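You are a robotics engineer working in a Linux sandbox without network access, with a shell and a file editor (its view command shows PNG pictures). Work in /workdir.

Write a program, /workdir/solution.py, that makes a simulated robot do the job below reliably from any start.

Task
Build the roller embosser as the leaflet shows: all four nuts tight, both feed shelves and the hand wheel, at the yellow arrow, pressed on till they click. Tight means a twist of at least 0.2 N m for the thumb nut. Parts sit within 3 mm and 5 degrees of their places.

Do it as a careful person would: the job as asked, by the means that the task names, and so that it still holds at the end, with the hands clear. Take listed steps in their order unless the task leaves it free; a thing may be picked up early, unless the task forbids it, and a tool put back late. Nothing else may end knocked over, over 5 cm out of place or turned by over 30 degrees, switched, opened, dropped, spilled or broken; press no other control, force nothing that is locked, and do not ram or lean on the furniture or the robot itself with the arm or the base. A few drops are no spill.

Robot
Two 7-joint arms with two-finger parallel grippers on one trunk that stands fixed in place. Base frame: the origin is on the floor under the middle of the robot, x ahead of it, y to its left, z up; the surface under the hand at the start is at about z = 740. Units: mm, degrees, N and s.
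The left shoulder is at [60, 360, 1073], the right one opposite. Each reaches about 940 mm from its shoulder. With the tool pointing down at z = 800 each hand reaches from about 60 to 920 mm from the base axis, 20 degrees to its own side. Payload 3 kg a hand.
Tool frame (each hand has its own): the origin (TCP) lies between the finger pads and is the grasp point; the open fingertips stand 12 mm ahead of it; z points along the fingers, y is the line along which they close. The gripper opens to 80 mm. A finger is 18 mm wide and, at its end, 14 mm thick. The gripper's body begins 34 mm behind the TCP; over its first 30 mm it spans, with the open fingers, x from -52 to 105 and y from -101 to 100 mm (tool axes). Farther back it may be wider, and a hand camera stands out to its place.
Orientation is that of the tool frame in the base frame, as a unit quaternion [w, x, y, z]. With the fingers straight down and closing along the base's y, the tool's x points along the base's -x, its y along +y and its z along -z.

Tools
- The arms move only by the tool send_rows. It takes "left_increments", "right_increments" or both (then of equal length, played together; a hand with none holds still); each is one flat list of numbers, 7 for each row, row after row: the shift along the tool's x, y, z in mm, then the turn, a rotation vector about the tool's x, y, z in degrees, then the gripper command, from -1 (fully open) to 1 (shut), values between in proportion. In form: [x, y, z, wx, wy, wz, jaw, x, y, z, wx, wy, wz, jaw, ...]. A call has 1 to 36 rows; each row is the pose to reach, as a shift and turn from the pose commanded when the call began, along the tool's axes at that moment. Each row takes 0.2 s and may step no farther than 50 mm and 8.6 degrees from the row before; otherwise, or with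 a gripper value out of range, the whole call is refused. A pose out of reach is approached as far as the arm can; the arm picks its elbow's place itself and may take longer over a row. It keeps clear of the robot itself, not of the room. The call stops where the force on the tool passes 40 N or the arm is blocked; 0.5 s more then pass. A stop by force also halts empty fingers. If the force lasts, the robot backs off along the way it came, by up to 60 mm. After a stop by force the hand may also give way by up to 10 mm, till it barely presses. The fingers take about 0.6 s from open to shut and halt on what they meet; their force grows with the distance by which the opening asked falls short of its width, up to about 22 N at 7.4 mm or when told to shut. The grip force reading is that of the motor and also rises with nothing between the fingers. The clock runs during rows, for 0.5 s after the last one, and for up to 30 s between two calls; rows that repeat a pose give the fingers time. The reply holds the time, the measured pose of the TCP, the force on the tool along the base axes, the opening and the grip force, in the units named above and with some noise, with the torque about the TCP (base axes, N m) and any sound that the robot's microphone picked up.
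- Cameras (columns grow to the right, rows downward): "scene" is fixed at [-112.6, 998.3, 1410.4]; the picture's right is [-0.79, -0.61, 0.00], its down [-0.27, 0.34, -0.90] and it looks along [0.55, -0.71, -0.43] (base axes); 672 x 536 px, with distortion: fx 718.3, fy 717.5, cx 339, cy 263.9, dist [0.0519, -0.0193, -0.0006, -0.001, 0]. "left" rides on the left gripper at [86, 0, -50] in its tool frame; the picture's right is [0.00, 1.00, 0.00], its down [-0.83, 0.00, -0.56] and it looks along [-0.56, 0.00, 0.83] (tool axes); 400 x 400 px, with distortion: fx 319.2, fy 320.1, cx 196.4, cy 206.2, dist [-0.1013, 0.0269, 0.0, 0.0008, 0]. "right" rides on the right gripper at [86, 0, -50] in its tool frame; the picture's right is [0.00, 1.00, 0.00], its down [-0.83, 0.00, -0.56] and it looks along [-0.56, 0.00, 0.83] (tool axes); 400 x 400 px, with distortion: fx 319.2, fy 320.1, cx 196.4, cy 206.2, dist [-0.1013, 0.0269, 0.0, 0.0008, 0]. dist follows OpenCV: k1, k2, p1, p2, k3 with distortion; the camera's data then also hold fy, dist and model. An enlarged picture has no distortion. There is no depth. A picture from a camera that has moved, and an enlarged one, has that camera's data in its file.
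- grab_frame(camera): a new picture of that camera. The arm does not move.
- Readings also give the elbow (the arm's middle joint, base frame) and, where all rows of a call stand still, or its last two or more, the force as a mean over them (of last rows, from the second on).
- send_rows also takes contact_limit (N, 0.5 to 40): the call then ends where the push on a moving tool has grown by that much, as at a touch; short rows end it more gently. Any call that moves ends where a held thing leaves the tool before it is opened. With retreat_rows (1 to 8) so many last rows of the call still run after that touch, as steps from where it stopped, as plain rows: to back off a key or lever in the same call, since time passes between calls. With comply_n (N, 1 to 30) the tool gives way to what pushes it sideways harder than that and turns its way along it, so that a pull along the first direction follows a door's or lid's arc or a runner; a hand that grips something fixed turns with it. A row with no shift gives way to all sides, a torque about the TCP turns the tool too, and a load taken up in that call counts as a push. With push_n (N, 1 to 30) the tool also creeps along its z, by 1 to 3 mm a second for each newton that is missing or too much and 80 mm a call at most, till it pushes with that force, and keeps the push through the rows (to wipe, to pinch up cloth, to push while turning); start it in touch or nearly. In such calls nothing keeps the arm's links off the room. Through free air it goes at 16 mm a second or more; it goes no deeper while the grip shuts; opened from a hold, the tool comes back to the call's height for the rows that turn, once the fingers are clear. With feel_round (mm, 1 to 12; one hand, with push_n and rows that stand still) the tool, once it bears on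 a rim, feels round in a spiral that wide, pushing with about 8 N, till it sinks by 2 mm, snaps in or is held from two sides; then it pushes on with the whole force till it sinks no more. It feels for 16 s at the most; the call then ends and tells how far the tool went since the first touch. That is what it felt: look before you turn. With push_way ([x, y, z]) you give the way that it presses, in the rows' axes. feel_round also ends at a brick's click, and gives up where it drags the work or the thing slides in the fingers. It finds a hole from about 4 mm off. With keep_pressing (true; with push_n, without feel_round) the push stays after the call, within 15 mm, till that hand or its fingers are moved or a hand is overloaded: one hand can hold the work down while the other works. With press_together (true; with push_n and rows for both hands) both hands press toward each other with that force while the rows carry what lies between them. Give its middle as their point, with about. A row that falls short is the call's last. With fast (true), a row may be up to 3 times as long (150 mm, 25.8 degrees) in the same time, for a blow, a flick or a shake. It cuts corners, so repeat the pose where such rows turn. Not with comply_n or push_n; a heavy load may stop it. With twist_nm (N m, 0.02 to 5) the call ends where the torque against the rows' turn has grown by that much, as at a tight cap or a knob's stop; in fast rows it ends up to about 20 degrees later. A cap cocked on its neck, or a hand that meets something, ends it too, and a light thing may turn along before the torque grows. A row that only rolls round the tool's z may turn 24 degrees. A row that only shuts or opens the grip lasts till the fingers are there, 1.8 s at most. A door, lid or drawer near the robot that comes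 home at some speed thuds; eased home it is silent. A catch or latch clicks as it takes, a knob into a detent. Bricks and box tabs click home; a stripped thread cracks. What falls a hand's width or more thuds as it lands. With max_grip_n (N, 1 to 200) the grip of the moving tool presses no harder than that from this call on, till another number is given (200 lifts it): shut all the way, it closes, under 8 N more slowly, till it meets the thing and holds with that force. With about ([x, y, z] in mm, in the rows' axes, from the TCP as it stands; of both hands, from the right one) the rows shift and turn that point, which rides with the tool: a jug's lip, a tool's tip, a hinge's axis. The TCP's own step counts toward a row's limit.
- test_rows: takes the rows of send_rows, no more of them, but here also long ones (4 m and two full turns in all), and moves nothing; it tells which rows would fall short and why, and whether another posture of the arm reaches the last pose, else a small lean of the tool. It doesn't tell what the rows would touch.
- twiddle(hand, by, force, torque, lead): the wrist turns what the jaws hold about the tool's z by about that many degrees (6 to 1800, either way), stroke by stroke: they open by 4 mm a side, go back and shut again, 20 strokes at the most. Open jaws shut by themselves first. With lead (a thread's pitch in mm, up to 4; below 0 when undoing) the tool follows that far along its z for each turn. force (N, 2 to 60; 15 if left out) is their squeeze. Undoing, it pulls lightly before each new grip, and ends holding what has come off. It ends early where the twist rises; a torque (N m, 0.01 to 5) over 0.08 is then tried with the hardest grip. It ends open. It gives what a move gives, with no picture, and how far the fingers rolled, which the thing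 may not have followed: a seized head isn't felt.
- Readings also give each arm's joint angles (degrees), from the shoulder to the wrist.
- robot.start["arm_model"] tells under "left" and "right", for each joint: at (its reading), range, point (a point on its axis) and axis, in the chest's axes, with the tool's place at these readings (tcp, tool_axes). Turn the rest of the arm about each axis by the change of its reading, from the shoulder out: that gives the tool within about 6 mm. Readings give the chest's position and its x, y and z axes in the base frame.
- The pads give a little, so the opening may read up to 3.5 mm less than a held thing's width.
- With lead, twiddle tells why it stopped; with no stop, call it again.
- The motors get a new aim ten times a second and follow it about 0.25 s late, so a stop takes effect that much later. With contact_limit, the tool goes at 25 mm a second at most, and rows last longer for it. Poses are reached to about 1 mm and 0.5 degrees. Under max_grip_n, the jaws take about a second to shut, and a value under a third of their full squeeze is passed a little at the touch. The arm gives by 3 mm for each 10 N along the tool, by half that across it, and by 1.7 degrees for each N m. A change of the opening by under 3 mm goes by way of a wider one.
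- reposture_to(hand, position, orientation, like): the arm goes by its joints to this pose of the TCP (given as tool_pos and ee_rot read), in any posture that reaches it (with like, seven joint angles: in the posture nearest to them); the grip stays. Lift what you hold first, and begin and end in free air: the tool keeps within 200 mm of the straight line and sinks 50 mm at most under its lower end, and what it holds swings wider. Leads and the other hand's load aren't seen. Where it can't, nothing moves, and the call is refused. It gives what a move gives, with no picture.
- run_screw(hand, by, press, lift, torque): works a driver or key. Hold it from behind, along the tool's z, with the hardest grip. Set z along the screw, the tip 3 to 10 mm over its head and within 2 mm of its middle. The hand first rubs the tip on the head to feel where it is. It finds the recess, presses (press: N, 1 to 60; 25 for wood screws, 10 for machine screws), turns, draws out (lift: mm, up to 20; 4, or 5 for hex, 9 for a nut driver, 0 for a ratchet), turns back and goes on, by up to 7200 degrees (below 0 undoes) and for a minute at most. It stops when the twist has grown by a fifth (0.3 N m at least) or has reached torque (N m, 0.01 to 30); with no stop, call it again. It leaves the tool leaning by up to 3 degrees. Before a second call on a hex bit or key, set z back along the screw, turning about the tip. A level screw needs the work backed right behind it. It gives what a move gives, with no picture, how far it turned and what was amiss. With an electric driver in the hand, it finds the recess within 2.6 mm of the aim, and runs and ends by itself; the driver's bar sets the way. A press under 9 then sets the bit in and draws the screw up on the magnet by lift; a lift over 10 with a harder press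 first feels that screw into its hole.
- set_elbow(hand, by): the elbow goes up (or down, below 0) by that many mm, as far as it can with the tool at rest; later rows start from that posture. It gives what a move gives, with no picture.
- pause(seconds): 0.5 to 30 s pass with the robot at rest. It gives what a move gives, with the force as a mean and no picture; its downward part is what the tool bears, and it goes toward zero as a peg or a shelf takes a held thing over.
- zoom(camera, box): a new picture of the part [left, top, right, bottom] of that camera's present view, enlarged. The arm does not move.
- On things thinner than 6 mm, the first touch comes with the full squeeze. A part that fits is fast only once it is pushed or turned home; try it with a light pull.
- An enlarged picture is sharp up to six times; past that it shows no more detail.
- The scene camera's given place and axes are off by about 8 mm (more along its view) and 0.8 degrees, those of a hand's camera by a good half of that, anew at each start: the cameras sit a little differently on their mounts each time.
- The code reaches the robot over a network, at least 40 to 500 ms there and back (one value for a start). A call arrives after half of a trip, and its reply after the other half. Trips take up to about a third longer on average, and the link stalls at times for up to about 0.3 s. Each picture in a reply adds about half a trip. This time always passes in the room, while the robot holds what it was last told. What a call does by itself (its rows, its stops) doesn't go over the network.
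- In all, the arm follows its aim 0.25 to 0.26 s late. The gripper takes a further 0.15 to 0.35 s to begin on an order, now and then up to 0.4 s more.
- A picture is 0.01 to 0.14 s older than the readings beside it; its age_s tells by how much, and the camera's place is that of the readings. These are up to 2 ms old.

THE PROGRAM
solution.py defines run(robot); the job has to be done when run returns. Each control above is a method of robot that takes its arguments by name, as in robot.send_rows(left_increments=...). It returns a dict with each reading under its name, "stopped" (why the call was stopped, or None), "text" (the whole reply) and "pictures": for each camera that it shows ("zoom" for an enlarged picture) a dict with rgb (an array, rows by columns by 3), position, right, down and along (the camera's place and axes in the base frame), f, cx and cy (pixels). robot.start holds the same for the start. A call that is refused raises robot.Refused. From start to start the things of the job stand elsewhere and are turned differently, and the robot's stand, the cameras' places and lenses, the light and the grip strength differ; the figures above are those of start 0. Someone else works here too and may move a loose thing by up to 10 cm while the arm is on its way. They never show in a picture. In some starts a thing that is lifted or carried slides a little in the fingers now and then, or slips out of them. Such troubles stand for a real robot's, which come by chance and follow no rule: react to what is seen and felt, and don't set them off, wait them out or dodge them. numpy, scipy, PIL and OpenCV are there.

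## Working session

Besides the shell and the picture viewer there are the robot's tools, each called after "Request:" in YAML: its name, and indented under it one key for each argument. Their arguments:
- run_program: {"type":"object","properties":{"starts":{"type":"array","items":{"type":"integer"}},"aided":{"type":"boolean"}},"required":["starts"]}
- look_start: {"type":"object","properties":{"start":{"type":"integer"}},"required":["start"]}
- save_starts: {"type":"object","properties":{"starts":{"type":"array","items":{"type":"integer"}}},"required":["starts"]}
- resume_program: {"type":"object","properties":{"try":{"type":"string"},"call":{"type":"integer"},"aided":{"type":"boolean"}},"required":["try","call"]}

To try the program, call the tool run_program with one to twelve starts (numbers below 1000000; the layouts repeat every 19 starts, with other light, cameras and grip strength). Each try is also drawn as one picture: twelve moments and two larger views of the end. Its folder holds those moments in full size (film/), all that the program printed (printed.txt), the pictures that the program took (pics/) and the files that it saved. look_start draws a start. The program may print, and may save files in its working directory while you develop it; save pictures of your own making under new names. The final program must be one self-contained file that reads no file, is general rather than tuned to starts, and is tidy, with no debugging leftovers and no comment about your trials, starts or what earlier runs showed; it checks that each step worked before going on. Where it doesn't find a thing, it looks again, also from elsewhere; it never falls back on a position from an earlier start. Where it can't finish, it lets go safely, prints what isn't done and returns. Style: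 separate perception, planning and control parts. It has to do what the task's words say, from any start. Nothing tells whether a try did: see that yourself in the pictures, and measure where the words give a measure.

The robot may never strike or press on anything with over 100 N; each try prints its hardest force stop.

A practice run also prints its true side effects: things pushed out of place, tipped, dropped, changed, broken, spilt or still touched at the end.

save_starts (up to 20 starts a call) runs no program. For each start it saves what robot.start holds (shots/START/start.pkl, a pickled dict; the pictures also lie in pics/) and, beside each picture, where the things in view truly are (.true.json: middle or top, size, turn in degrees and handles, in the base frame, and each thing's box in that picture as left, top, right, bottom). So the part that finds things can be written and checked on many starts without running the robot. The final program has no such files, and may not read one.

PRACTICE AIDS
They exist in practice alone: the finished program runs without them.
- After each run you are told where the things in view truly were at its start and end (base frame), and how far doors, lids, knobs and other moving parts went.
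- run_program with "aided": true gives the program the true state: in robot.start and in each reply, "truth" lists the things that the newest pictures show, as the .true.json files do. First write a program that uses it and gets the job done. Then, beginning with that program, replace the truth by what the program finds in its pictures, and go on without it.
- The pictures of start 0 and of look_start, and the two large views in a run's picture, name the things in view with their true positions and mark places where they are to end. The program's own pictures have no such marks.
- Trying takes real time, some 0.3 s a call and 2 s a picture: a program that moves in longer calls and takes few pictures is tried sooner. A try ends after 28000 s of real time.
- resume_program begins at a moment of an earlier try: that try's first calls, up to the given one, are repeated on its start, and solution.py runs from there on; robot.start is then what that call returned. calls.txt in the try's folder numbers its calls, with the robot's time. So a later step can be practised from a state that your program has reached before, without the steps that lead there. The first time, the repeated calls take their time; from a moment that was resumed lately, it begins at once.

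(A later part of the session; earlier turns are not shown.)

```bash
cd /workdir && ls && wc -l src/*.py
```

```text
__pycache__
dev.sh
exp
lg.sh
mk.sh
pics
raw.sh
runs
shots
solution.py
src
start0
tmp
   214 src/a_geometry.py
   183 src/b_parts.py
   405 src/c_vision.py
   315 src/d_finding.py
   453 src/e_planning.py
   168 src/f_control.py
   621 src/g_job.py
    87 src/z_debug.py
  2446 total
```

```bash
cd /workdir && cat src/g_job.py
```

```text
from f_control import *  # module

# ======================================================================
# The job
# ======================================================================

NAMES = {"black": "black foot block", "grey": "grey roller", "white": "white bearing block",
         "pink": "pink roller", "shelf": "feed shelf", "red": "red pressure block",
         "bridge": "bridge plate", "nut": "thumb nut", "wheel": "hand wheel"}
TABLE = ((230, -560), (950, 560))
SURVEY = {"left": [(400, 380), (640, 400), (800, 270), (720, 60), (420, 110)],
          "right": [(400, -430), (420, -170), (640, -170), (800, -200), (680, -440)]}
ATTEMPTS = 12
# Closer than this over its seat, a part is on its posts or in its notches or slots.
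ENGAGED = {"black": 99, "white": 63, "red": 33, "grey": 3, "pink": 3, "shelf": 5.5, "bridge": 21, "nut": 12}
# On their way down, these blocks pass close by the end of a roller, and can come to rest on its rim.
ROLLER_BESIDE = {"white": "grey", "red": "pink"}
THREAD_LENGTH, THREAD_PITCH = 8.2, 1.25
NUT_TORQUE, LEAST_NUT_TORQUE = 0.25, 0.22
CARRYING_STRIDE = 24


class Hands:
    """Both arms, of which one works at a time while the other is parked."""

    def __init__(self, robot, scene):
        self.arms = [Arm(robot, "left"), Arm(robot, "right")]
        self.reaches = [arm.reach for arm in self.arms]
        self.scene = scene

    @property
    def clicks(self):
        return sum(arm.clicks for arm in self.arms)

    def of(self, reach):
        return self.arms[self.reaches.index(reach)]

    def use(self, arm):
        for other in self.arms:
            if other is not arm:
                other.park()
        return arm

    def park(self):
        for arm in self.arms:
            arm.park()

    def way(self, arm, goal, load=None):
        way = route(arm.reach, arm.aim, goal, self.scene.things(), load)
        if way is None:
            raise Setback("there is no free way")
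        return way

    def passable(self, arm, goal, descend=False):
        """A way for the empty hand to above a goal, from its rest posture if need be; or None."""
        while True:
            way = route(arm.reach, arm.aim, goal, self.scene.things())
            if way is not None and arm.can_follow(way + [goal] * descend):
                return way
            if arm.parked:
                return None
            arm.park()

    def come_down(self, options, opening):
        """Brings a hand down to the first of the options (pairs of reach and pose) that it can get to."""
        for reach, tool in itertools.islice(options, 10):
            arm = self.of(reach)
            if (way := self.passable(arm, tool, descend=True)) is not None:
                arm.opening = float(opening)
                arm.arrive(*way)
                arm.arrive(tool, stride=8, contact_limit=8)
                return arm
        raise Setback("the fingers can't get there")

    def handiest(self, target, distance):
        """The arm that sees a point most easily."""
        def trouble(arm):
            options = viewpoints(arm.reach, target, distance, 0, None, self.scene.things())
            return next(options, (np.inf,))[0] + 0.5 * arm.parked - arm.reach.sign * target[1] / 200

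        return self.use(min(self.arms, key=trouble))

    def views(self, arm, target, distance, count=1, tilt=0, yaw=None, size=None):
        """Pictures of a point from different sides, as many of them as can be had."""
        pictures = []
        for tool in spread_views(arm.reach, target, distance, tilt, yaw, self.scene.things()):
            way = self.passable(arm, tool)
            if way is not None:
                arm.opening = 80.0
                arm.arrive(*way, within=8)
                pictures.append(arm.look(target, size))
            if len(pictures) == count:
                break
        return pictures


class Lookout:
    """Keeps the scene up to date by looking."""

    def __init__(self, hands, scene):
        self.hands, self.scene = hands, scene
        self.surveys = 0
        self.mistakes = []
        self.base_in_doubt = False

    def survey(self):
        """Pictures of the whole table, each time from somewhat other places."""
        turned, shift = (0, 50, -50)[self.surveys % 3], (0, 60, -40, 110)[self.surveys % 4]
        self.surveys += 1
        pictures = []
        for arm in self.hands.arms:
            self.hands.use(arm)
            for x, y in SURVEY[arm.side]:
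                target = np.array([x, y + shift * arm.reach.sign, TABLE_Z])
                pictures += self.hands.views(arm, target, 430, tilt=20, yaw=turned)
        return pictures

    def get_bearings(self):
        """Finds the base, calibrates the cameras on it, and finds everything else."""
        for _ in range(3):
            pictures = self.survey()
            for arm in self.hands.arms:
                arm.camera.balance([p for p in pictures if p.camera is arm.camera])
            if self.calibrate_on_base(pictures):
                break
        else:
            raise Unfinished("the base was not found")
        self.scene.furniture = find({"leaflet": 1, "board": 2}, pictures, *TABLE, self.scene.things())
        self.take_stock(pictures)
        self.scene.mark_table()

    def calibrate_on_base(self, pictures):
        sightings = sight_base(pictures, (300, -350), (750, 300))
        if not sightings:
            return False
        far, near, middle = [], [], levelled(sightings[0][1])[:3, 3]
        for arm in self.hands.arms[::-1]:
            self.hands.use(arm)
            far += self.hands.views(arm, middle + 40 * EZ, 300, count=4, tilt=5)
            near += self.hands.views(arm, middle + 70 * EZ, 170, count=3)
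        sightings = sight_base(far, middle - 45, middle + 45)
        if len({p.camera for p, _ in sightings}) < 2:
            return False
        base = calibrate(sightings, levelled(sightings[0][1]))[0]
        fits = [(p, *fit(SHAPES["base"], base, [p], stiffness(2, 0.5))) for p in far + near]
        sightings = [(p, T) for p, T, score in fits if score > 0.5]
        if any(sum(p.camera is arm.camera for p, _ in sightings) < 3 for arm in self.hands.arms):
            return False
        base, score = calibrate(sightings, levelled(base))
        self.scene.base = base if score > 0.5 else None
        return score > 0.5

    def check_base(self):
        """Makes sure of where the base stands if that is in doubt, and searches for it if it has been shifted."""
        if not self.base_in_doubt:
            return
        above = self.scene.base[:3, 3] + (POST_TOP + 5) * EZ
        arm = self.hands.handiest(above, 170)
        for distance in (170, 300):
            pictures = self.hands.views(arm, above, distance, count=2, tilt=15)
            if pictures and (self.scene.track_base(pictures) or self.scene.locate_base(pictures)):
                self.base_in_doubt = False
                return self.hands.park()
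        raise Setback("the base doesn't show where it was")

    def take_stock(self, pictures):
        self.scene.loose = []
        self.scene.loose = find(self.scene.wanted(), pictures, *TABLE, self.scene.things(),
                                mistakes=self.mistakes)

    def seek(self, kind, point):
        """Looks round a point for a part that was last seen or lost there."""
        point = np.array([*point[:2], TABLE_Z])
        pictures = self.hands.views(self.hands.handiest(point, 380), point, 380, count=3, tilt=12)
        near_machine = np.linalg.norm(point - self.scene.base[:3, 3]) < 220
        found = find({kind: 1}, pictures, point - 190, point + 190, self.scene.things(),
                     100 if near_machine else 40, self.mistakes)
        self.scene.loose += found
        return found

    def choose(self, kind):
        """The loose part of a kind that lies on the machine, or else promises least trouble."""
        def rank(thing):
            trouble = thing.troubles + angle(thing.place[:3, 2], EZ) / 60 - thing.score
            return not self.scene.lies_on_machine(thing), trouble

        for _ in range(3):
            known = [t for t in self.scene.loose if t.kind == kind]
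            if known:
                return min(known, key=rank)
            self.take_stock(self.survey())
        raise Unfinished(f"no further {NAMES[kind]} was found")

    def inspect(self, thing):
        """Finds from close by how a loose part lies. Gives the pictures."""
        scene, middle = self.scene, thing.middle
        arm = self.hands.handiest(middle, 230)
        pictures = self.hands.views(arm, middle, 230, count=2, size=125 if thing.kind == "nut" else None)
        scene.loose.remove(thing)
        found = find_again(thing, pictures, scene.things())
        unmoved = found is not None and thing.score > CLEAR and gap(found.place, thing.place)[0] < 4
        if found is None or found.score < (PLAUSIBLE if unmoved else CONVINCING):
            self.mistakes += [thing] * (thing.score < CONVINCING)
            self.seek(thing.kind, middle)
            raise Setback("it is not where it was seen")
        thing.put(found.place, found.score)
        scene.loose.append(thing)
        scene.refresh(pictures, thing)
        return pictures

    def fitted_part(self, arm, kind, seat):
        """Looks at a seat, from more sides if need be. Gives the part as found on or above it, or None."""
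        scene, target = self.scene, apply(self.scene.base, seat[:3, 3])
        pictures = [] if arm.parked else [arm.look()]
        for more in (0, 2) if pictures else (3,):
            pictures += self.hands.views(arm, target, 190, count=more) if more else []
            if not scene.track_base(pictures, [Thing(kind, scene.base @ seat)]) and more:
                scene.locate_base(pictures)
            part = part_at_seat(scene, kind, seat, pictures)
            if part.score > CONVINCING + 0.05 and is_seated(part, scene.base @ seat):
                break
        return part if part.score > CONVINCING - 0.07 else None


class Builder:
    """Takes the steps of the leaflet in their order."""

    def __init__(self, robot):
        self.robot = robot
        self.scene = Scene()
        self.hands = Hands(robot, self.scene)
        self.lookout = Lookout(self.hands, self.scene)
        self.tried = []
        self.earlier_clicks = 0
        self.tight_nuts = 0

    def build(self):
        self.hands.park()
        self.persist("finding the kit", self.lookout.get_bearings)
        for kind, count in KIT.items():
            for _ in range(count):
                self.persist(NAMES[kind], self.fit_next, kind)
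                print(f"{NAMES[kind]}: fitted")
            for seat in SEATS[kind] if kind == "nut" else ():
                self.persist(NAMES[kind], self.tighten, pose(seat))
                self.tight_nuts += 1
        self.hands.park()

    def persist(self, what, step, *arguments):
        for _ in range(ATTEMPTS):
            try:
                return step(*arguments)
            except (Setback, self.robot.Refused) as setback:
                print(f"{what}: {setback}")
                if any(arm.loaded for arm in self.hands.arms):
                    raise Unfinished(f"{what}: it could not be put down") from setback
                self.hands.park()
        raise Unfinished(f"{what}: it did not work in {ATTEMPTS} attempts")

    def fit_next(self, kind):
        self.hands.park()
        self.lookout.check_base()
        for seat in self.scene.free_seats(kind) if self.scene.misses(kind) else ():
            arm = self.hands.handiest(apply(self.scene.base, seat[:3, 3]), 190)
            if self.lookout.fitted_part(arm, kind, seat) is not None:
                return self.finish(arm, kind, seat)
        for stray in [t for t in self.scene.loose if t.kind != kind and self.scene.lies_on_machine(t)]:
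            self.clear_away(stray)
        thing = self.lookout.choose(kind)
        for _ in range(4):
            self.hands.park()
            thing.troubles += 1
            pictures = self.lookout.inspect(thing)
            plan = self.workable(fittings(self.scene, thing, self.hands.reaches))
            if plan is not None:
                return self.fit(plan, pictures)
            plan = self.workable(stagings(self.scene, thing, self.hands.reaches))
            if plan is not None:
                print(f"{NAMES[kind]}: setting it down elsewhere for a better grip")
                self.set_aside(plan, pictures)
            elif self.tried:
                self.tried.clear()
            elif not any(map(self.clear_away, blockers(self.scene, thing, self.hands.reaches))):
                raise Setback("the fingers can't get at it")
        raise Setback("no grip for fitting it was found")

    def workable(self, plans):
        """The first of the plans that has not been tried before and that its arm can follow."""
        fresh = (plan for plan in plans if not any(map(plan.resembles, self.tried)))
        for plan in itertools.islice(fresh, 30):
            arm = self.hands.use(self.hands.of(plan.reach))
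            way = plan.way(arm.aim, self.scene.things())
            if way is not None and arm.can_follow(way):
                return plan
        return None

    def clear_away(self, thing):
        """Moves a loose part that is in the way. Tells whether that could be done."""
        if next(stagings(self.scene, thing, self.hands.reaches), None) is None:
            return False
        pictures = self.lookout.inspect(thing)
        plan = self.workable(stagings(self.scene, thing, self.hands.reaches))
        if plan is not None:
            print(f"{NAMES[thing.kind]}: moving it out of the way")
            self.set_aside(plan, pictures)
        return plan is not None

    # ---- Taking and setting down ----

    def take(self, plan, pictures):
        """Grips and lifts a part. Gives the arm that holds it."""
        arm, thing = self.hands.of(plan.reach), plan.thing
        before = backed(plan.start @ plan.grasp, STANDOFF)
        self.tried.append(plan)
        arm.opening = plan.opening
        arm.move(*self.hands.way(arm, before))
        arm.arrive(before, stride=15, contact_limit=10)
        place = confirmed(thing, pictures, arm.look(), self.scene.things(without=thing))
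        if place is None:
            self.scene.loose.remove(thing)
            arm.go(raised(aloft(arm.aim), 30))
            self.lookout.seek(thing.kind, thing.middle)
            raise Setback("it has been moved")
        plan.start = place @ inverse(thing.place) @ plan.start
        take = plan.start @ plan.grasp
        arm.move(backed(take, STANDOFF))
        touched = arm.go(take, stride=10, rest=1, contact_limit=6)
        if gap(arm.tool, take)[0] > 4:
            arm.go(backed(take, STANDOFF))
            raise Setback("the fingers didn't get down to it")
        if touched:
            arm.go(backed(arm.aim, 1.0))
        arm.grip(0)
        if not plan.holds(arm.width):
            arm.grip(plan.opening)
            arm.go(backed(take, STANDOFF))
            raise Setback("the fingers didn't get hold of it")
        plan.grasp = plan.grasp @ pose(apply(inverse(take), arm.tool[:3, 3]) * (1, 0, 1))
        if self.scene.lies_on_machine(thing):
            self.lookout.base_in_doubt = True
            stuck = all(arm.go(aloft(arm.aim, plan.load), stride=3, contact_limit=9, comply_n=2) for _ in range(3))
        else:
            stuck = arm.push(EZ, 12, 14, stride=4)
        if stuck:
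            arm.grip(plan.opening)
            raise Setback("it is stuck")
        self.scene.loose.remove(thing)
        return arm

    def set_down(self, arm, plan, place):
        """Lowers the held part to a pose till it touches, and lets go."""
        tool = place @ plan.grasp
        arm.move(*self.hands.way(arm, tool, plan.load), stride=CARRYING_STRIDE)
        arm.arrive(raised(tool, 34), within=3, stride=15, contact_limit=10)
        if not arm.push(-EZ, 46, 3, stride=3):
            raise Setback("there is nothing under it")
        arm.grip(min(80, plan.width + 9))
        plan.thing.put(place, plan.thing.score)
        self.scene.loose.append(plan.thing)
        arm.go(backed(arm.aim, STANDOFF))

    @contextlib.contextmanager
    def carrying(self, arm, plan):
        """Whatever goes wrong meanwhile, the part is put down safely, or looked for if it fell."""
        try:
            try:
                yield
            except (Setback, self.robot.Refused):
                if arm.loaded:
                    self.put_back(arm, plan)
                raise
        except Dropped:
            where, self.lookout.base_in_doubt = arm.tool[:3, 3], True
            arm.park()
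            self.lookout.seek(plan.thing.kind, where)
            raise

    def put_back(self, arm, plan):
        for place in (refuge(self.scene, plan), plan.start):
            try:
                return self.set_down(arm, plan, place)
            except Dropped:
                raise
            except (Setback, self.robot.Refused):
                arm.park()

    def set_aside(self, plan, pictures):
        arm = self.take(plan, pictures)
        with self.carrying(arm, plan):
            self.set_down(arm, plan, plan.end)

    # ---- Fitting ----

    def fit(self, plan, pictures):
        kind, scene = plan.thing.kind, self.scene
        seat = inverse(scene.base) @ plan.end
        arm = self.take(plan, pictures)
        self.earlier_clicks, self.lookout.base_in_doubt = self.hands.clicks, True
        with self.carrying(arm, plan):
            if kind == "wheel":
                self.slide_on_wheel(arm, plan, seat)
            else:
                self.insert(arm, plan, seat)
        if kind == "nut":
            with contextlib.suppress(Setback, self.robot.Refused):
                self.run_down(arm, seat, THREAD_LENGTH)
        arm.grip(min(80, plan.width + 10))
        arm.arrive(aloft(raised(arm.aim, 20)), within=3)
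        self.finish(arm, kind, seat)

    @property
    def clicked(self):
        return self.hands.clicks > self.earlier_clicks

    def finish(self, arm, kind, seat):
        """Presses home what has to click, and counts a part as fitted if it
        shows in its place. For now a nut only has to be on its thread."""
        scene = self.scene
        if kind == "shelf":
            self.press_shelf(arm, seat)
        elif kind == "wheel" and not self.clicked:
            self.press_wheel(seat)
        part = self.lookout.fitted_part(arm, kind, seat)
        if part is not None and kind in ROLLER_BESIDE and 4 < part.middle[2] - TABLE_Z - seat[2, 3] < 14:
            print(f"{NAMES[kind]}: it rests on the roller, which is moved aside")
            with contextlib.suppress(Setback):
                arm = self.recentre(ROLLER_BESIDE[kind], part)
            part = self.lookout.fitted_part(self.hands.use(arm), kind, seat)
        if part is None:
            self.lookout.seek(kind, apply(scene.base, seat[:3, 3]))
            raise Setback("it doesn't show in its place")
        if not is_seated(part, scene.base @ seat, 3.0 * (self.clicked or kind == "nut"), THREAD_LENGTH * (kind == "nut")):
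            scene.loose.append(part)
            raise Setback("it doesn't sit in its place")
        if kind in ("shelf", "wheel") and not self.clicked:
            print(f"{NAMES[kind]}: it is pressed home, but no click was heard")
        scene.fitted.append((kind, inverse(scene.base) @ part.place))
        self.lookout.base_in_doubt = False
        self.tried.clear()

    def line_up(self, arm, plan, place, margin):
        """Brings the held part to a pose in the base's frame, by what the camera shows of both.
        Gives the part's pose in the tool frame."""
        kind, held = plan.load
        goal = self.scene.base @ place @ inverse(held)
        arm.move(*self.hands.way(arm, goal, (kind, held)), stride=CARRYING_STRIDE)
        arm.arrive(goal, stride=5, contact_limit=8)
        for _ in range(3):
            picture = arm.look()
            seen, score = held_pose(kind, arm.tool @ held, arm.tool, picture, margin)
            if score > CONVINCING:
                held = inverse(arm.tool) @ seen
            if not self.scene.track_base([picture], [Thing(kind, arm.tool @ held)]):
                raise Setback("the base doesn't show where it was")
            goal = self.scene.base @ place @ inverse(held)
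            distance, degrees = gap(arm.tool, goal)
            if gap(held, plan.load[1])[1] > 25 or not hand_clear([goal], plan.width, self.scene.things()):
                raise Setback("it has slid too far in the fingers")
            arm.arrive(goal)
            if distance < 3 and degrees < 2.5:
                break
        return held

    def insert(self, arm, plan, seat):
        """Lowers the held part onto its posts, or into its notches or slots, as far as the hand can go.
        One picture tells little about how a shelf or a nut is held, so at first it is trusted less."""
        kind, scene = plan.thing.kind, self.scene
        for margin in (0.27 if kind in ("shelf", "nut") else 0.08, 0.08, 0.4):
            held = self.line_up(arm, plan, raised(seat, HOVER[kind]), margin)
            seated, above = scene.base @ seat @ inverse(held), arm.aim
            rise = release_height(kind, seated, plan.width + 10, scene.things())
            height, weight = seated[2, 3] + (THREAD_LENGTH - 2 if kind == "nut" else rise - 1), arm.force[2]
            self.lower(arm, height, weight)
            if arm.tool[2, 3] - seated[2, 3] > ENGAGED[kind]:
                arm.feel(-EZ, 8, 4)
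                self.lower(arm, height, weight)
            if arm.tool[2, 3] - seated[2, 3] < ENGAGED[kind]:
                for radius in (1.5, 2.5):
                    if kind in SLIDE and arm.tool[2, 3] - height > 3.5:
                        arm.feel(-EZ, 5, radius)
                        self.lower(arm, height, weight)
                if kind in ROLLER_BESIDE:
                    arm.push(np.sign(seat[0, 3]) * scene.base[:3, 0], 3, 2, stride=0.5)
                elif kind in ROLLER_BESIDE.values():
                    self.centre(arm)
                return
            arm.go(raised(arm.aim, above[2, 3] - arm.aim[2, 3]), stride=5)
        raise Setback("it doesn't go on")

    @staticmethod
    def lower(arm, height, weight):
        """Goes down gently, giving way sideways, till the tool is at a height or gets no further."""
        stalls = 0
        for _ in range(8):
            before = arm.tool[2, 3]
            if before - height < 0.8 or stalls == 2:
                break
            limit = max(10 - (arm.force[2] - weight), 3)
            arm.push(-EZ, min(before - height, 60), limit, stride=3, comply_n=2)
            stalls = stalls + 1 if before - arm.tool[2, 3] < 0.7 else 0

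    def centre(self, arm):
        """Feels for both ends of a held roller's play between the blocks, and brings it midway."""
        arm.go(raised(arm.aim, 1.5))
        ends = []
        for sign in (1, -1):
            arm.push(sign * self.scene.base[:3, 0], 7, 4, stride=0.5)
            ends.append(arm.tool)
        arm.arrive(between(*ends, 0.5), within=0.7)

    def recentre(self, kind, block):
        """Centres a fitted roller anew, so that a block drops off its rim. Gives the arm that did it."""
        self.hands.park()
        things = [t for t in self.scene.things() if t.kind != kind] + [block]
        arm = self.hands.come_down(roller_grips(self.hands.reaches, self.scene.base @ pose(SEATS[kind][0]), things), 42)
        try:
            arm.grip(0)
            self.centre(arm)
        finally:
            arm.grip(42)
        arm.arrive(aloft(arm.aim), within=3)
        return arm

    def run_down(self, arm, seat, rise):
        """Screws a nut down from so far over its seat till it is tight, and
        brings the hand back onto the post's axis after each turn."""
        middle = apply(self.scene.base, seat[:3, 3]) + NUT_GRIP * EZ
        for turns in range(int(rise / THREAD_PITCH) + 5):
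            if turns or lean_of(arm.tool) > 2:
                if arm.opening == 0:
                    arm.grip(40)
                left = max(0.0, rise - THREAD_PITCH * turns)
                arm.arrive(pose(middle + left * EZ, facing(arm.reach.chart(arm.tool)[6])))
            torque = arm.twiddle(360, NUT_TORQUE)
            if torque >= LEAST_NUT_TORQUE:
                return
        raise Setback("it doesn't get tight")

    def tighten(self, seat):
        """Takes hold of a nut on its post once more, now that all are on, and turns it till it is tight."""
        scene, lookout = self.scene, self.lookout
        self.hands.park()
        lookout.check_base()
        n = min(range(len(scene.fitted)), key=lambda i: gap(scene.fitted[i][1], seat)[0])
        rise = max(0.0, scene.fitted[n][1][2, 3] - seat[2, 3] - 1)
        lookout.base_in_doubt = True
        arm = self.hands.come_down(nut_grips(self.hands.reaches, scene.base @ raised(seat, rise), scene.things()), 42)
        self.run_down(arm, seat, rise)
        arm.arrive(aloft(raised(arm.aim, 20)), within=3)
        nut = lookout.fitted_part(arm, "nut", seat)
        if nut is not None:
            scene.fitted[n] = "nut", inverse(scene.base) @ nut.place
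        if nut is None or not is_seated(nut, scene.base @ seat, 3.0):
            raise Setback("it doesn't show right down on its post")
        lookout.base_in_doubt = False

    def approach(self, arm, point, way):
        """Brings shut fingertips to just short of a point that they are to press along a direction."""
        return self.hands.come_down(pokes([arm.reach], point, way, self.scene.things()), 0)

    def press_shelf(self, arm, seat):
        for x, force in ((0, 10), (24, 15), (-24, 15), (0, 24)):
            top = apply(self.scene.base, seat[:3, 3] + (x, 4 * np.sign(seat[1, 3]), 20.9))
            self.approach(arm, top, -EZ).push(-EZ, POKE_GAP + 8, force, stride=1.5)
            arm.settle()
            beside_slots = apply(arm.tool, FINGERTIP)[2] - top[2] > ENGAGED["shelf"]
            arm.arrive(aloft(arm.aim), within=3)
            if self.clicked or beside_slots:
                break
        arm.grip(80)

    def slide_on_wheel(self, arm, plan, seat):
        inward = -self.scene.base[:3, 0]
        held = self.line_up(arm, plan, shifted(seat, (24, 0, 40)), 0.08)
        home = self.scene.base @ seat @ inverse(held)
        arm.arrive(shifted(home, -24 * inward), stride=10)
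        arm.push(inward, 30, 5, stride=1.5)
        if (home[:3, 3] - arm.tool[:3, 3]) @ inward > 11:
            arm.feel(inward, 8, 4)
        if (home[:3, 3] - arm.tool[:3, 3]) @ inward > 11:
            arm.go(shifted(home, -24 * inward), stride=5)
            raise Setback("it doesn't go on its stub")
        if not self.clicked:
            arm.push(inward, 12, max(11 + arm.force @ inward, 2), stride=1.0)
            arm.settle()

    def press_wheel(self, seat):
        """Presses the wheel home while the other hand backs the machine at its far end."""
        self.hands.park()
        base, inward = self.scene.base, -self.scene.base[:3, 0]
        pressing, backing = self.hands.arms[::1 if inward[1] < 0 else -1]
        self.approach(backing, apply(base, (-90, 0, 66)), -inward).push(-inward, POKE_GAP + 5, 2, stride=1.0)
        self.approach(pressing, apply(base, seat[:3, 3] + (14, 0, 0)), inward)
        pressing.push(inward, POKE_GAP + 18, 8, stride=1.0)
        for _ in range(5):
            if not self.clicked:
                pressing.push(inward, 8, 5, stride=1.0)
                pressing.settle()
        for arm, way in ((pressing, -inward), (backing, inward)):
            arm.go(shifted(arm.aim, 22 * way), stride=4)
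        self.hands.park()

    def let_go(self):
        for arm in self.hands.arms:
            with contextlib.suppress(Setback, self.robot.Refused):
                if arm.loaded:
                    arm.push(-EZ, arm.tool[2, 3] - TABLE_Z, 4, stride=5)
                    arm.grip(min(80, arm.width + 12))
                arm.park()


def run(robot):
    builder = Builder(robot)
    try:
        builder.build()
        print("The embosser is built.")
    except (Unfinished, Setback, robot.Refused) as reason:
        builder.let_go()
        missing = ", ".join(f"{n} x {NAMES[kind]}" for kind, n in builder.scene.wanted().items())
        print(f"Not finished: {reason}. Still to fit: {missing or 'nothing'}. "
              f"Nuts known to be tight: {builder.tight_nuts} of {KIT['nut']}.")
```

```bash
cd /workdir && cat src/f_control.py src/z_debug.py dev.sh mk.sh lg.sh raw.sh; ls exp
```

```text
from e_planning import *  # module

# ======================================================================
# Control: one arm's moves, touches and pictures
# ======================================================================


class Setback(Exception):
    """A step did not work, but it can be tried again."""


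class Dropped(Setback):
    """The part has left the fingers."""


class Unfinished(Exception):
    """The job can't go on."""


class Arm:
    """Keeps track of the pose last commanded (aim) beside the pose measured (tool)."""

    ROWS = 21
    REST_POSTURE = [-24, -25, 0, 140, 0, 65, -24]

    def __init__(self, robot, side):
        self.robot, self.side = robot, side
        self.reach = Reach(1 if side == "left" else -1)
        self.camera = Camera()
        self.clicks = 0
        self.opening = 80.0
        self.parked = False
        self._read(robot.start)
        self.aim = self.tool

    def _read(self, reply):
        w, x, y, z = reply[self.side + "_ee_rot"]
        self.tool = pose(reply[self.side + "_tool_pos"], Rotation.from_quat([x, y, z, w]).as_matrix())
        self.force = np.array(reply[self.side + "_wrist_force"], float)
        self.width = reply[self.side + "_width"]
        self.roll = reply[self.side + "_joint angles"][-1]
        self.stopped, self.text = reply.get("stopped"), reply.get("text", "")
        self.clicks += bool(re.search(r"heard:.*(snap|click)", self.text))

    @property
    def loaded(self):
        return self.opening == 0 and self.width > 1.5

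    def _rows(self, poses):
        numbers, last = [], ORIGIN
        for T in inverse(self.aim) @ np.array(poses):
            short = rotvec(T[:3, :3])
            last = min(short, short - 360 * unit(short), key=lambda v: np.linalg.norm(v - last))
            numbers += [*T[:3, 3], *last, 1 - self.opening / 40]
        return {self.side + "_increments": [float(v) for v in numbers]}

    def _send(self, poses, **options):
        self.parked = False
        self._read(self.robot.send_rows(**self._rows(poses), **options))
        gave_way = self.stopped or "comply_n" in options or "push_n" in options
        self.aim = self.tool if gave_way else poses[-1]
        if self.stopped and "left the tool" in self.stopped:
            self.opening = min(80.0, self.width + 24)
            self._read(self.robot.send_rows(**self._rows([self.aim] * 3)))
            raise Dropped("it slipped out of the fingers")

    def go(self, *goals, stride=45, rest=0, **options):
        """Moves through the goals. Tells whether a touch or a block stopped it."""
        way = self.reach.steps([self.aim, *goals], stride, roll=self.roll)
        way += way[-1:] * rest
        for first in range(0, len(way), self.ROWS):
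            self._send(way[first:first + self.ROWS], **options)
            if self.stopped:
                return True
            distance, degrees = gap(self.aim, self.tool)
            if distance > 25 or degrees > 10:
                self.settle()
                raise Setback("the arm fell short of its way")
        return False

    def move(self, *goals, **options):
        """A move that is meant to meet nothing."""
        if self.go(*goals, **options):
            raise Setback("the hand met something on its way")

    def settle(self):
        """Waits till the tool is still, and brings the aim into line with where that is."""
        for _ in range(4):
            before = self.tool
            self._send([self.aim])
            if gap(before, self.tool)[0] < 0.3:
                break
        distance, degrees = gap(self.aim, self.tool)
        self.aim = between(self.aim, self.tool, 0.3 if distance < 1.5 and degrees < 1.2 else 1.0)

    def arrive(self, *goals, within=1.5, **options):
        """Moves through the goals and comes to rest at the last one."""
        for way in (goals, goals[-1:], goals[-1:]):
            self.move(*way, rest=2, **options)
            self.settle()
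            distance, degrees = gap(self.tool, goals[-1])
            if distance < within and degrees < within:
                return
        if distance > within + 3 or degrees > within + 2:
            raise Setback("the arm can't reach its place")

    def can_follow(self, poses):
        way = self.reach.steps([self.aim, *poses], 400, 50, self.roll)
        try:
            return "fall short" not in self.robot.test_rows(**self._rows(way))["text"]
        except self.robot.Refused:
            return False

    def grip(self, opening):
        self.opening = float(opening)
        self._send([self.aim])

    def push(self, way, distance, force, stride=2.0, **options):
        """Goes along a direction till the push has grown by force. Tells whether it has."""
        return self.go(shifted(self.aim, way * distance), stride=stride, contact_limit=float(force), **options)

    def feel(self, way, force, radius):
        """Feels round for a hole while pushing along a direction."""
        self._send([self.aim] * 36, push_n=force, feel_round=radius, push_way=(way @ self.aim[:3, :3]).tolist())

    def twiddle(self, degrees, torque):
        """Screws down what is between the fingers, stroke by stroke, up to a torque.
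        Gives the torque at which that ended, or 0 if the thing still turns."""
        self._read(self.robot.twiddle(hand=self.side, by=degrees, force=20, torque=torque, lead=2))
        self.aim, self.opening = self.tool, max(self.width, 39.0)
        if self.width < 35:
            self.grip(self.opening)
        if not self.stopped or "torque asked" in self.stopped:
            return torque * bool(self.stopped)
        slipping = re.search(r"at about ([\d.]+) N m", self.stopped)
        if slipping is None:
            raise Setback("the turning was stopped")
        return float(slipping[1])

    def look(self, target=None, size=None):
        """A picture from the hand's camera; with a size in mm, enlarged to that much round a target."""
        if size is None:
            data = self.robot.grab_frame(camera=self.side)["pictures"][self.side]
        else:
            x, y, depth = apply(inverse(self.tool @ MOUNT @ self.camera.error), target)
            lens = self.robot.start["pictures"][self.side]
            half = min(lens["f"] * size / depth / 2, 195)
            u, v = np.clip(np.array([x, y]) * lens["f"] / depth + (lens["cx"], lens["cy"]), half, 399 - half)
            corners = [int(c) for c in (u - half, v - half, u + half, v + half)]
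            data = self.robot.zoom(camera=self.side, box=corners)["pictures"]["zoom"]
        return Picture(data, self.camera, self.width)

    def park(self):
        """Goes up and out to its own side, and there takes a posture with the elbow up."""
        if self.parked:
            return
        place = pose((400, 600 * self.reach.sign, 1080), DOWN)
        high = aloft(self.aim)
        try:
            self.go(high)
            self.go(raised(high, max(0, 980 - high[2, 3])), place)
        except Setback:
            pass
        self._read(self.robot.reposture_to(hand=self.side, position=place[:3, 3].tolist(),
                                           orientation=[0, 0, 1, 0], like=self.REST_POSTURE))
        self.aim = self.tool
        self.settle()
        self.parked = True


# ---------------- debugging harness (not part of the final program) ----------------
import pickle, time, traceback, builtins
_LOG, _REC, _S = open("log.txt", "w"), open("rec.pkl", "wb"), dict(clock=0, n=0, truth=[], t0=time.time(), out=[])
def log(*a):
    _LOG.write(f"[{_S['clock']:.0f}] " + " ".join(str(x) for x in a) + "\n"); _LOG.flush()
def print(*a):
    log("PRINT", *a); s = " ".join(map(str, a))
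    if not s.endswith(": fitted"): _S["out"].append(f"{_S['clock']:.0f} {s}"[:150])
def rec(tag, **k):
    pickle.dump(dict(tag=tag, clock=_S["clock"], **k), _REC); _REC.flush()
def r1(x): return np.round(np.asarray(x, float), 1).tolist()
def show(T): return f"{r1(T[:3,3])} y{heading(T[:3,0]):.1f} t{angle(T[:3,2],EZ):.1f}"
def dif(A, B, frame=np.eye(4)):
    x = offset(A, B); return f"{r1(x[:3] @ frame[:3,:3])}{r1(np.degrees(x[3:] @ frame[:3,:3]))}"
KN = {'embosser': 'base', 'black': 'black', 'white': 'white', 'red': 'red', 'grey': 'grey', 'pink': 'pink', 'cream': 'shelf', 'bridge': 'bridge', 'thumb': 'nut', 'hand': 'wheel'}
def tru(kind, p):
    c = [t for t in _S["truth"] if (KN.get(t["name"].split()[0]) == kind or kind in t["name"]) and "centre" in t]
    if not c: return ""
    t = min(c, key=lambda t: np.linalg.norm(np.array(t["centre"]) - p)); return f"TRUE{t['centre']} y{t.get('yaw')} t{t.get('tilt')}"
def ids(ps): return [p.n for p in ps]
def things(ts): return [(t.kind, t.place, t.score) for t in ts]
class _Robot:
    def __init__(s, r): s._r, s.start, s.Refused = r, r.start, r.Refused
    def __getattr__(s, name):
        def call(**k):
            try: r = getattr(s._r, name)(**k)
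            except s.Refused as e: log("REFUSED", name, str(e)[:300]); raise
            _S["clock"] = r.get("clock", _S["clock"])
            if name in ("grab_frame", "zoom"): _S["truth"] = r.get("truth", []); _S["n"] += 1; return r
            h = k.get("hand") or ("left" if "left_increments" in k else "right")
            if name == "test_rows":
                if "fall short" in r["text"]: log("  test", h, r["text"].replace("\n", " ")[22:140])
                return r
            o = {a: (round(b, 1) if isinstance(b, float) else b) for a, b in k.items() if "incr" not in a and a not in ("hand", "position", "orientation", "like", "push_way")}
            rows = k.get(h + "_increments", [])
            extra = " | ".join(l for l in r["text"].split("\n") if not l.startswith(("left", "right", "chest", "clock", "stop")))
            log("   ", name[:4], h[0], len(rows) // 7, o or "", r[h + "_tool_pos"], "F", r[h + "_wrist_force"], "w", r[h + "_width"], f"g{r[h + '_grip_force']} T{r[h + '_torque'][2]}" if name == "twiddle" or "twist_nm" in k else "", "j", [int(j) for j in r[h + "_joint angles"]] if len(rows) != 7 else "", "STOP " + re.sub(r"stopped in | \(\w+ hand\)|; the commanded pose.*|the force on the tool | by as much as was asked", "", r["stopped"])[:130] if r.get("stopped") else "", extra[-120:])
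            return r
        return call
_pinit = Picture.__init__
def _pi(s, data, camera, opening):
    _pinit(s, data, camera, opening); s.n = _S["n"]
    rec("pic", n=s.n, meta={k: v for k, v in data.items() if k != "rgb"}, opening=opening, cam=id(camera), error=camera.error, cast=camera.cast, truth=_S["truth"])
Picture.__init__ = _pi
def wrap(owner, name, after):
    f = owner[name] if isinstance(owner, dict) else getattr(owner, name)
    def g(*a, **k):
        t = time.time(); pre = getattr(a[0], "base", None); r = f(*a, **k); _S["dt"], _S["pre"] = round(time.time() - t), pre
        try: after(r, *a, **k)
        except Exception: log(traceback.format_exc())
        return r
    owner.__setitem__(name, g) if isinstance(owner, dict) else setattr(owner, name, g)
_G = globals()
def _cal(r, sightings, base):
    cams = list(dict.fromkeys(p.camera for p, _ in sightings))
    log("CAL", len(sightings), show(r[0]), round(r[1], 2), tru("base", r[0][:3, 3]), [dif(np.eye(4), c.error) for c in cams]); rec("cal", base=r[0], cams={id(c): (c.error, c.cast) for c in cams}, pics=ids(p for p, _ in sightings))
wrap(_G, "calibrate", _cal)
def _find(r, wanted, pictures, low, high, others, *a, **k):
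    log("FIND", f"{_S['dt']}s", wanted, ids(pictures), "; ".join(f"{t.kind} {t.score:.2f} {t.middle.round().astype(int).tolist()} t{angle(t.place[:3,2],EZ):.0f}" for t in r)); rec("find", wanted=wanted, pics=ids(pictures), low=low, high=high, others=things(others), found=things(r))
wrap(_G, "find", _find)
def _again(r, thing, pictures, others):
    log("AGAIN", thing.kind, f"{_S['dt']}s", ids(pictures), r and f"{r.score:.2f} {show(r.place)} d{dif(thing.place, r.place)}", tru(thing.kind, thing.middle)); rec("again", kind=thing.kind, old=thing.place, place=r and r.place, score=r and r.score, pics=ids(pictures), others=things(others))
wrap(_G, "find_again", _again)
def _conf(r, thing, pictures, latest, others):
    log("CONF", latest.n, None if r is None else dif(thing.place, r), tru(thing.kind, thing.middle)); rec("conf", kind=thing.kind, old=thing.place, place=r, pics=[latest.n], others=things(others))
wrap(_G, "confirmed", _conf)
def _held(r, kind, expected, tool, picture, margin):
    log("HELD", kind, picture.n, round(r[1], 2), dif(expected, r[0], tool), show(r[0]), tru(kind, r[0][:3, 3])); rec("held", kind=kind, old=expected, place=r[0], score=r[1], tool=tool, pics=[picture.n], others=[])
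wrap(_G, "held_pose", _held)
def _track(r, scene, pictures, held=()):
    others = scene.machine()[1:] + list(held) + scene.loose
    log("BASE", ids(pictures), r, round(quality(SHAPES["base"], scene.base, pictures, solids_of(others)), 2), dif(_S["pre"], scene.base), show(scene.base), tru("base", scene.base[:3, 3])); rec("base", kind="base", place=scene.base, old=_S["pre"], pics=ids(pictures), others=things(others))
wrap(Scene, "track_base", _track)
def _seat(r, scene, kind, seat, pictures):
    log("SEAT", kind, ids(pictures), round(r.score, 2), dif(scene.base @ seat, r.place, scene.base), show(r.place), tru(kind, r.middle)); rec("seat", kind=kind, place=r.place, old=scene.base @ seat, score=r.score, pics=ids(pictures), others=things(scene.things()))
wrap(_G, "part_at_seat", _seat)
def _work(r, b, plans):
    log("PLAN", f"{_S['dt']}s", r and f"{r.thing.kind} arm{r.reach.sign} w{r.width}/{r.opening} lean {lean_of(r.start @ r.grasp):.0f}>{lean_of(r.end @ r.grasp):.0f} to {show(r.end)} grasp{r1(r.grasp[:3,3])}")
    if r is None: rec("noplan", base=b.scene.base, fitted=b.scene.fitted, furniture=things(b.scene.furniture), loose=things(b.scene.loose), cradles=things(b.scene.cradles))
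wrap(Builder, "workable", _work)
_run = run
def run(robot):
    try: _run(_Robot(robot))
    except Exception: _S["out"].append(traceback.format_exc()[-900:]); log(traceback.format_exc())
    builtins.print("\n".join(_S["out"][-8:]), f"| {_S['clock']:.0f}s sim, {time.time() - _S['t0']:.0f}s real, {_S['n']} pics")
#!/bin/sh
cd /workdir; ./mk.sh src/[a-g]_*.py src/z_debug.py "$@"; python -m pyflakes solution.py 2>/dev/null | head; cd tmp && python -c "
import sys; sys.path.insert(0,'..'); import solution"
#!/bin/sh
cat "$@" | grep -v '# module$' > /workdir/solution.py
#!/bin/bash
# lg.sh RUN [grep pattern] [width]
grep -v '^\[[0-9]*\]     ' runs/$1/log.txt | grep -v '\]   test' | grep -E "${2:-.}" | cut -c1-${3:-200}
#!/bin/bash
# raw.sh RUN FROM TO [width] : raw log without settles/joints/tests
awk -F'[][]' -v a=$2 -v b=$3 '$2>=a && $2<=b' runs/$1/log.txt | grep -v '\]   test' | grep -vE 'send . 1  .* j +$' | sed -E "s/ j \[[^]]*\]//; s/'contact_limit'/cl/; s/'comply_n'/co/; s/^\[([0-9]+)\] +/\1 /; s/, /,/g" | cut -c1-${4:-170}
arm0.py
audit.py
audit2.py
colstat.py
data.py
ed.py
fit0.py
lib0.py
lib1.py
m1.py
m2.py
m3.py
m4.py
m_base.py
m_chk.py
m_leaf.py
m_parts.py
m_parts2.py
nutx.py
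q.py
rec.py
sheet.py
short.py
t_15.py
t_b.py
t_cal.py
t_det.py
t_err.py
t_errlib.py
t_held.py
t_held2.py
t_inset.py
t_loc.py
t_loc2.py
t_plan.py
t_plan2.py
t_v.py
topview.py
tw.py
```

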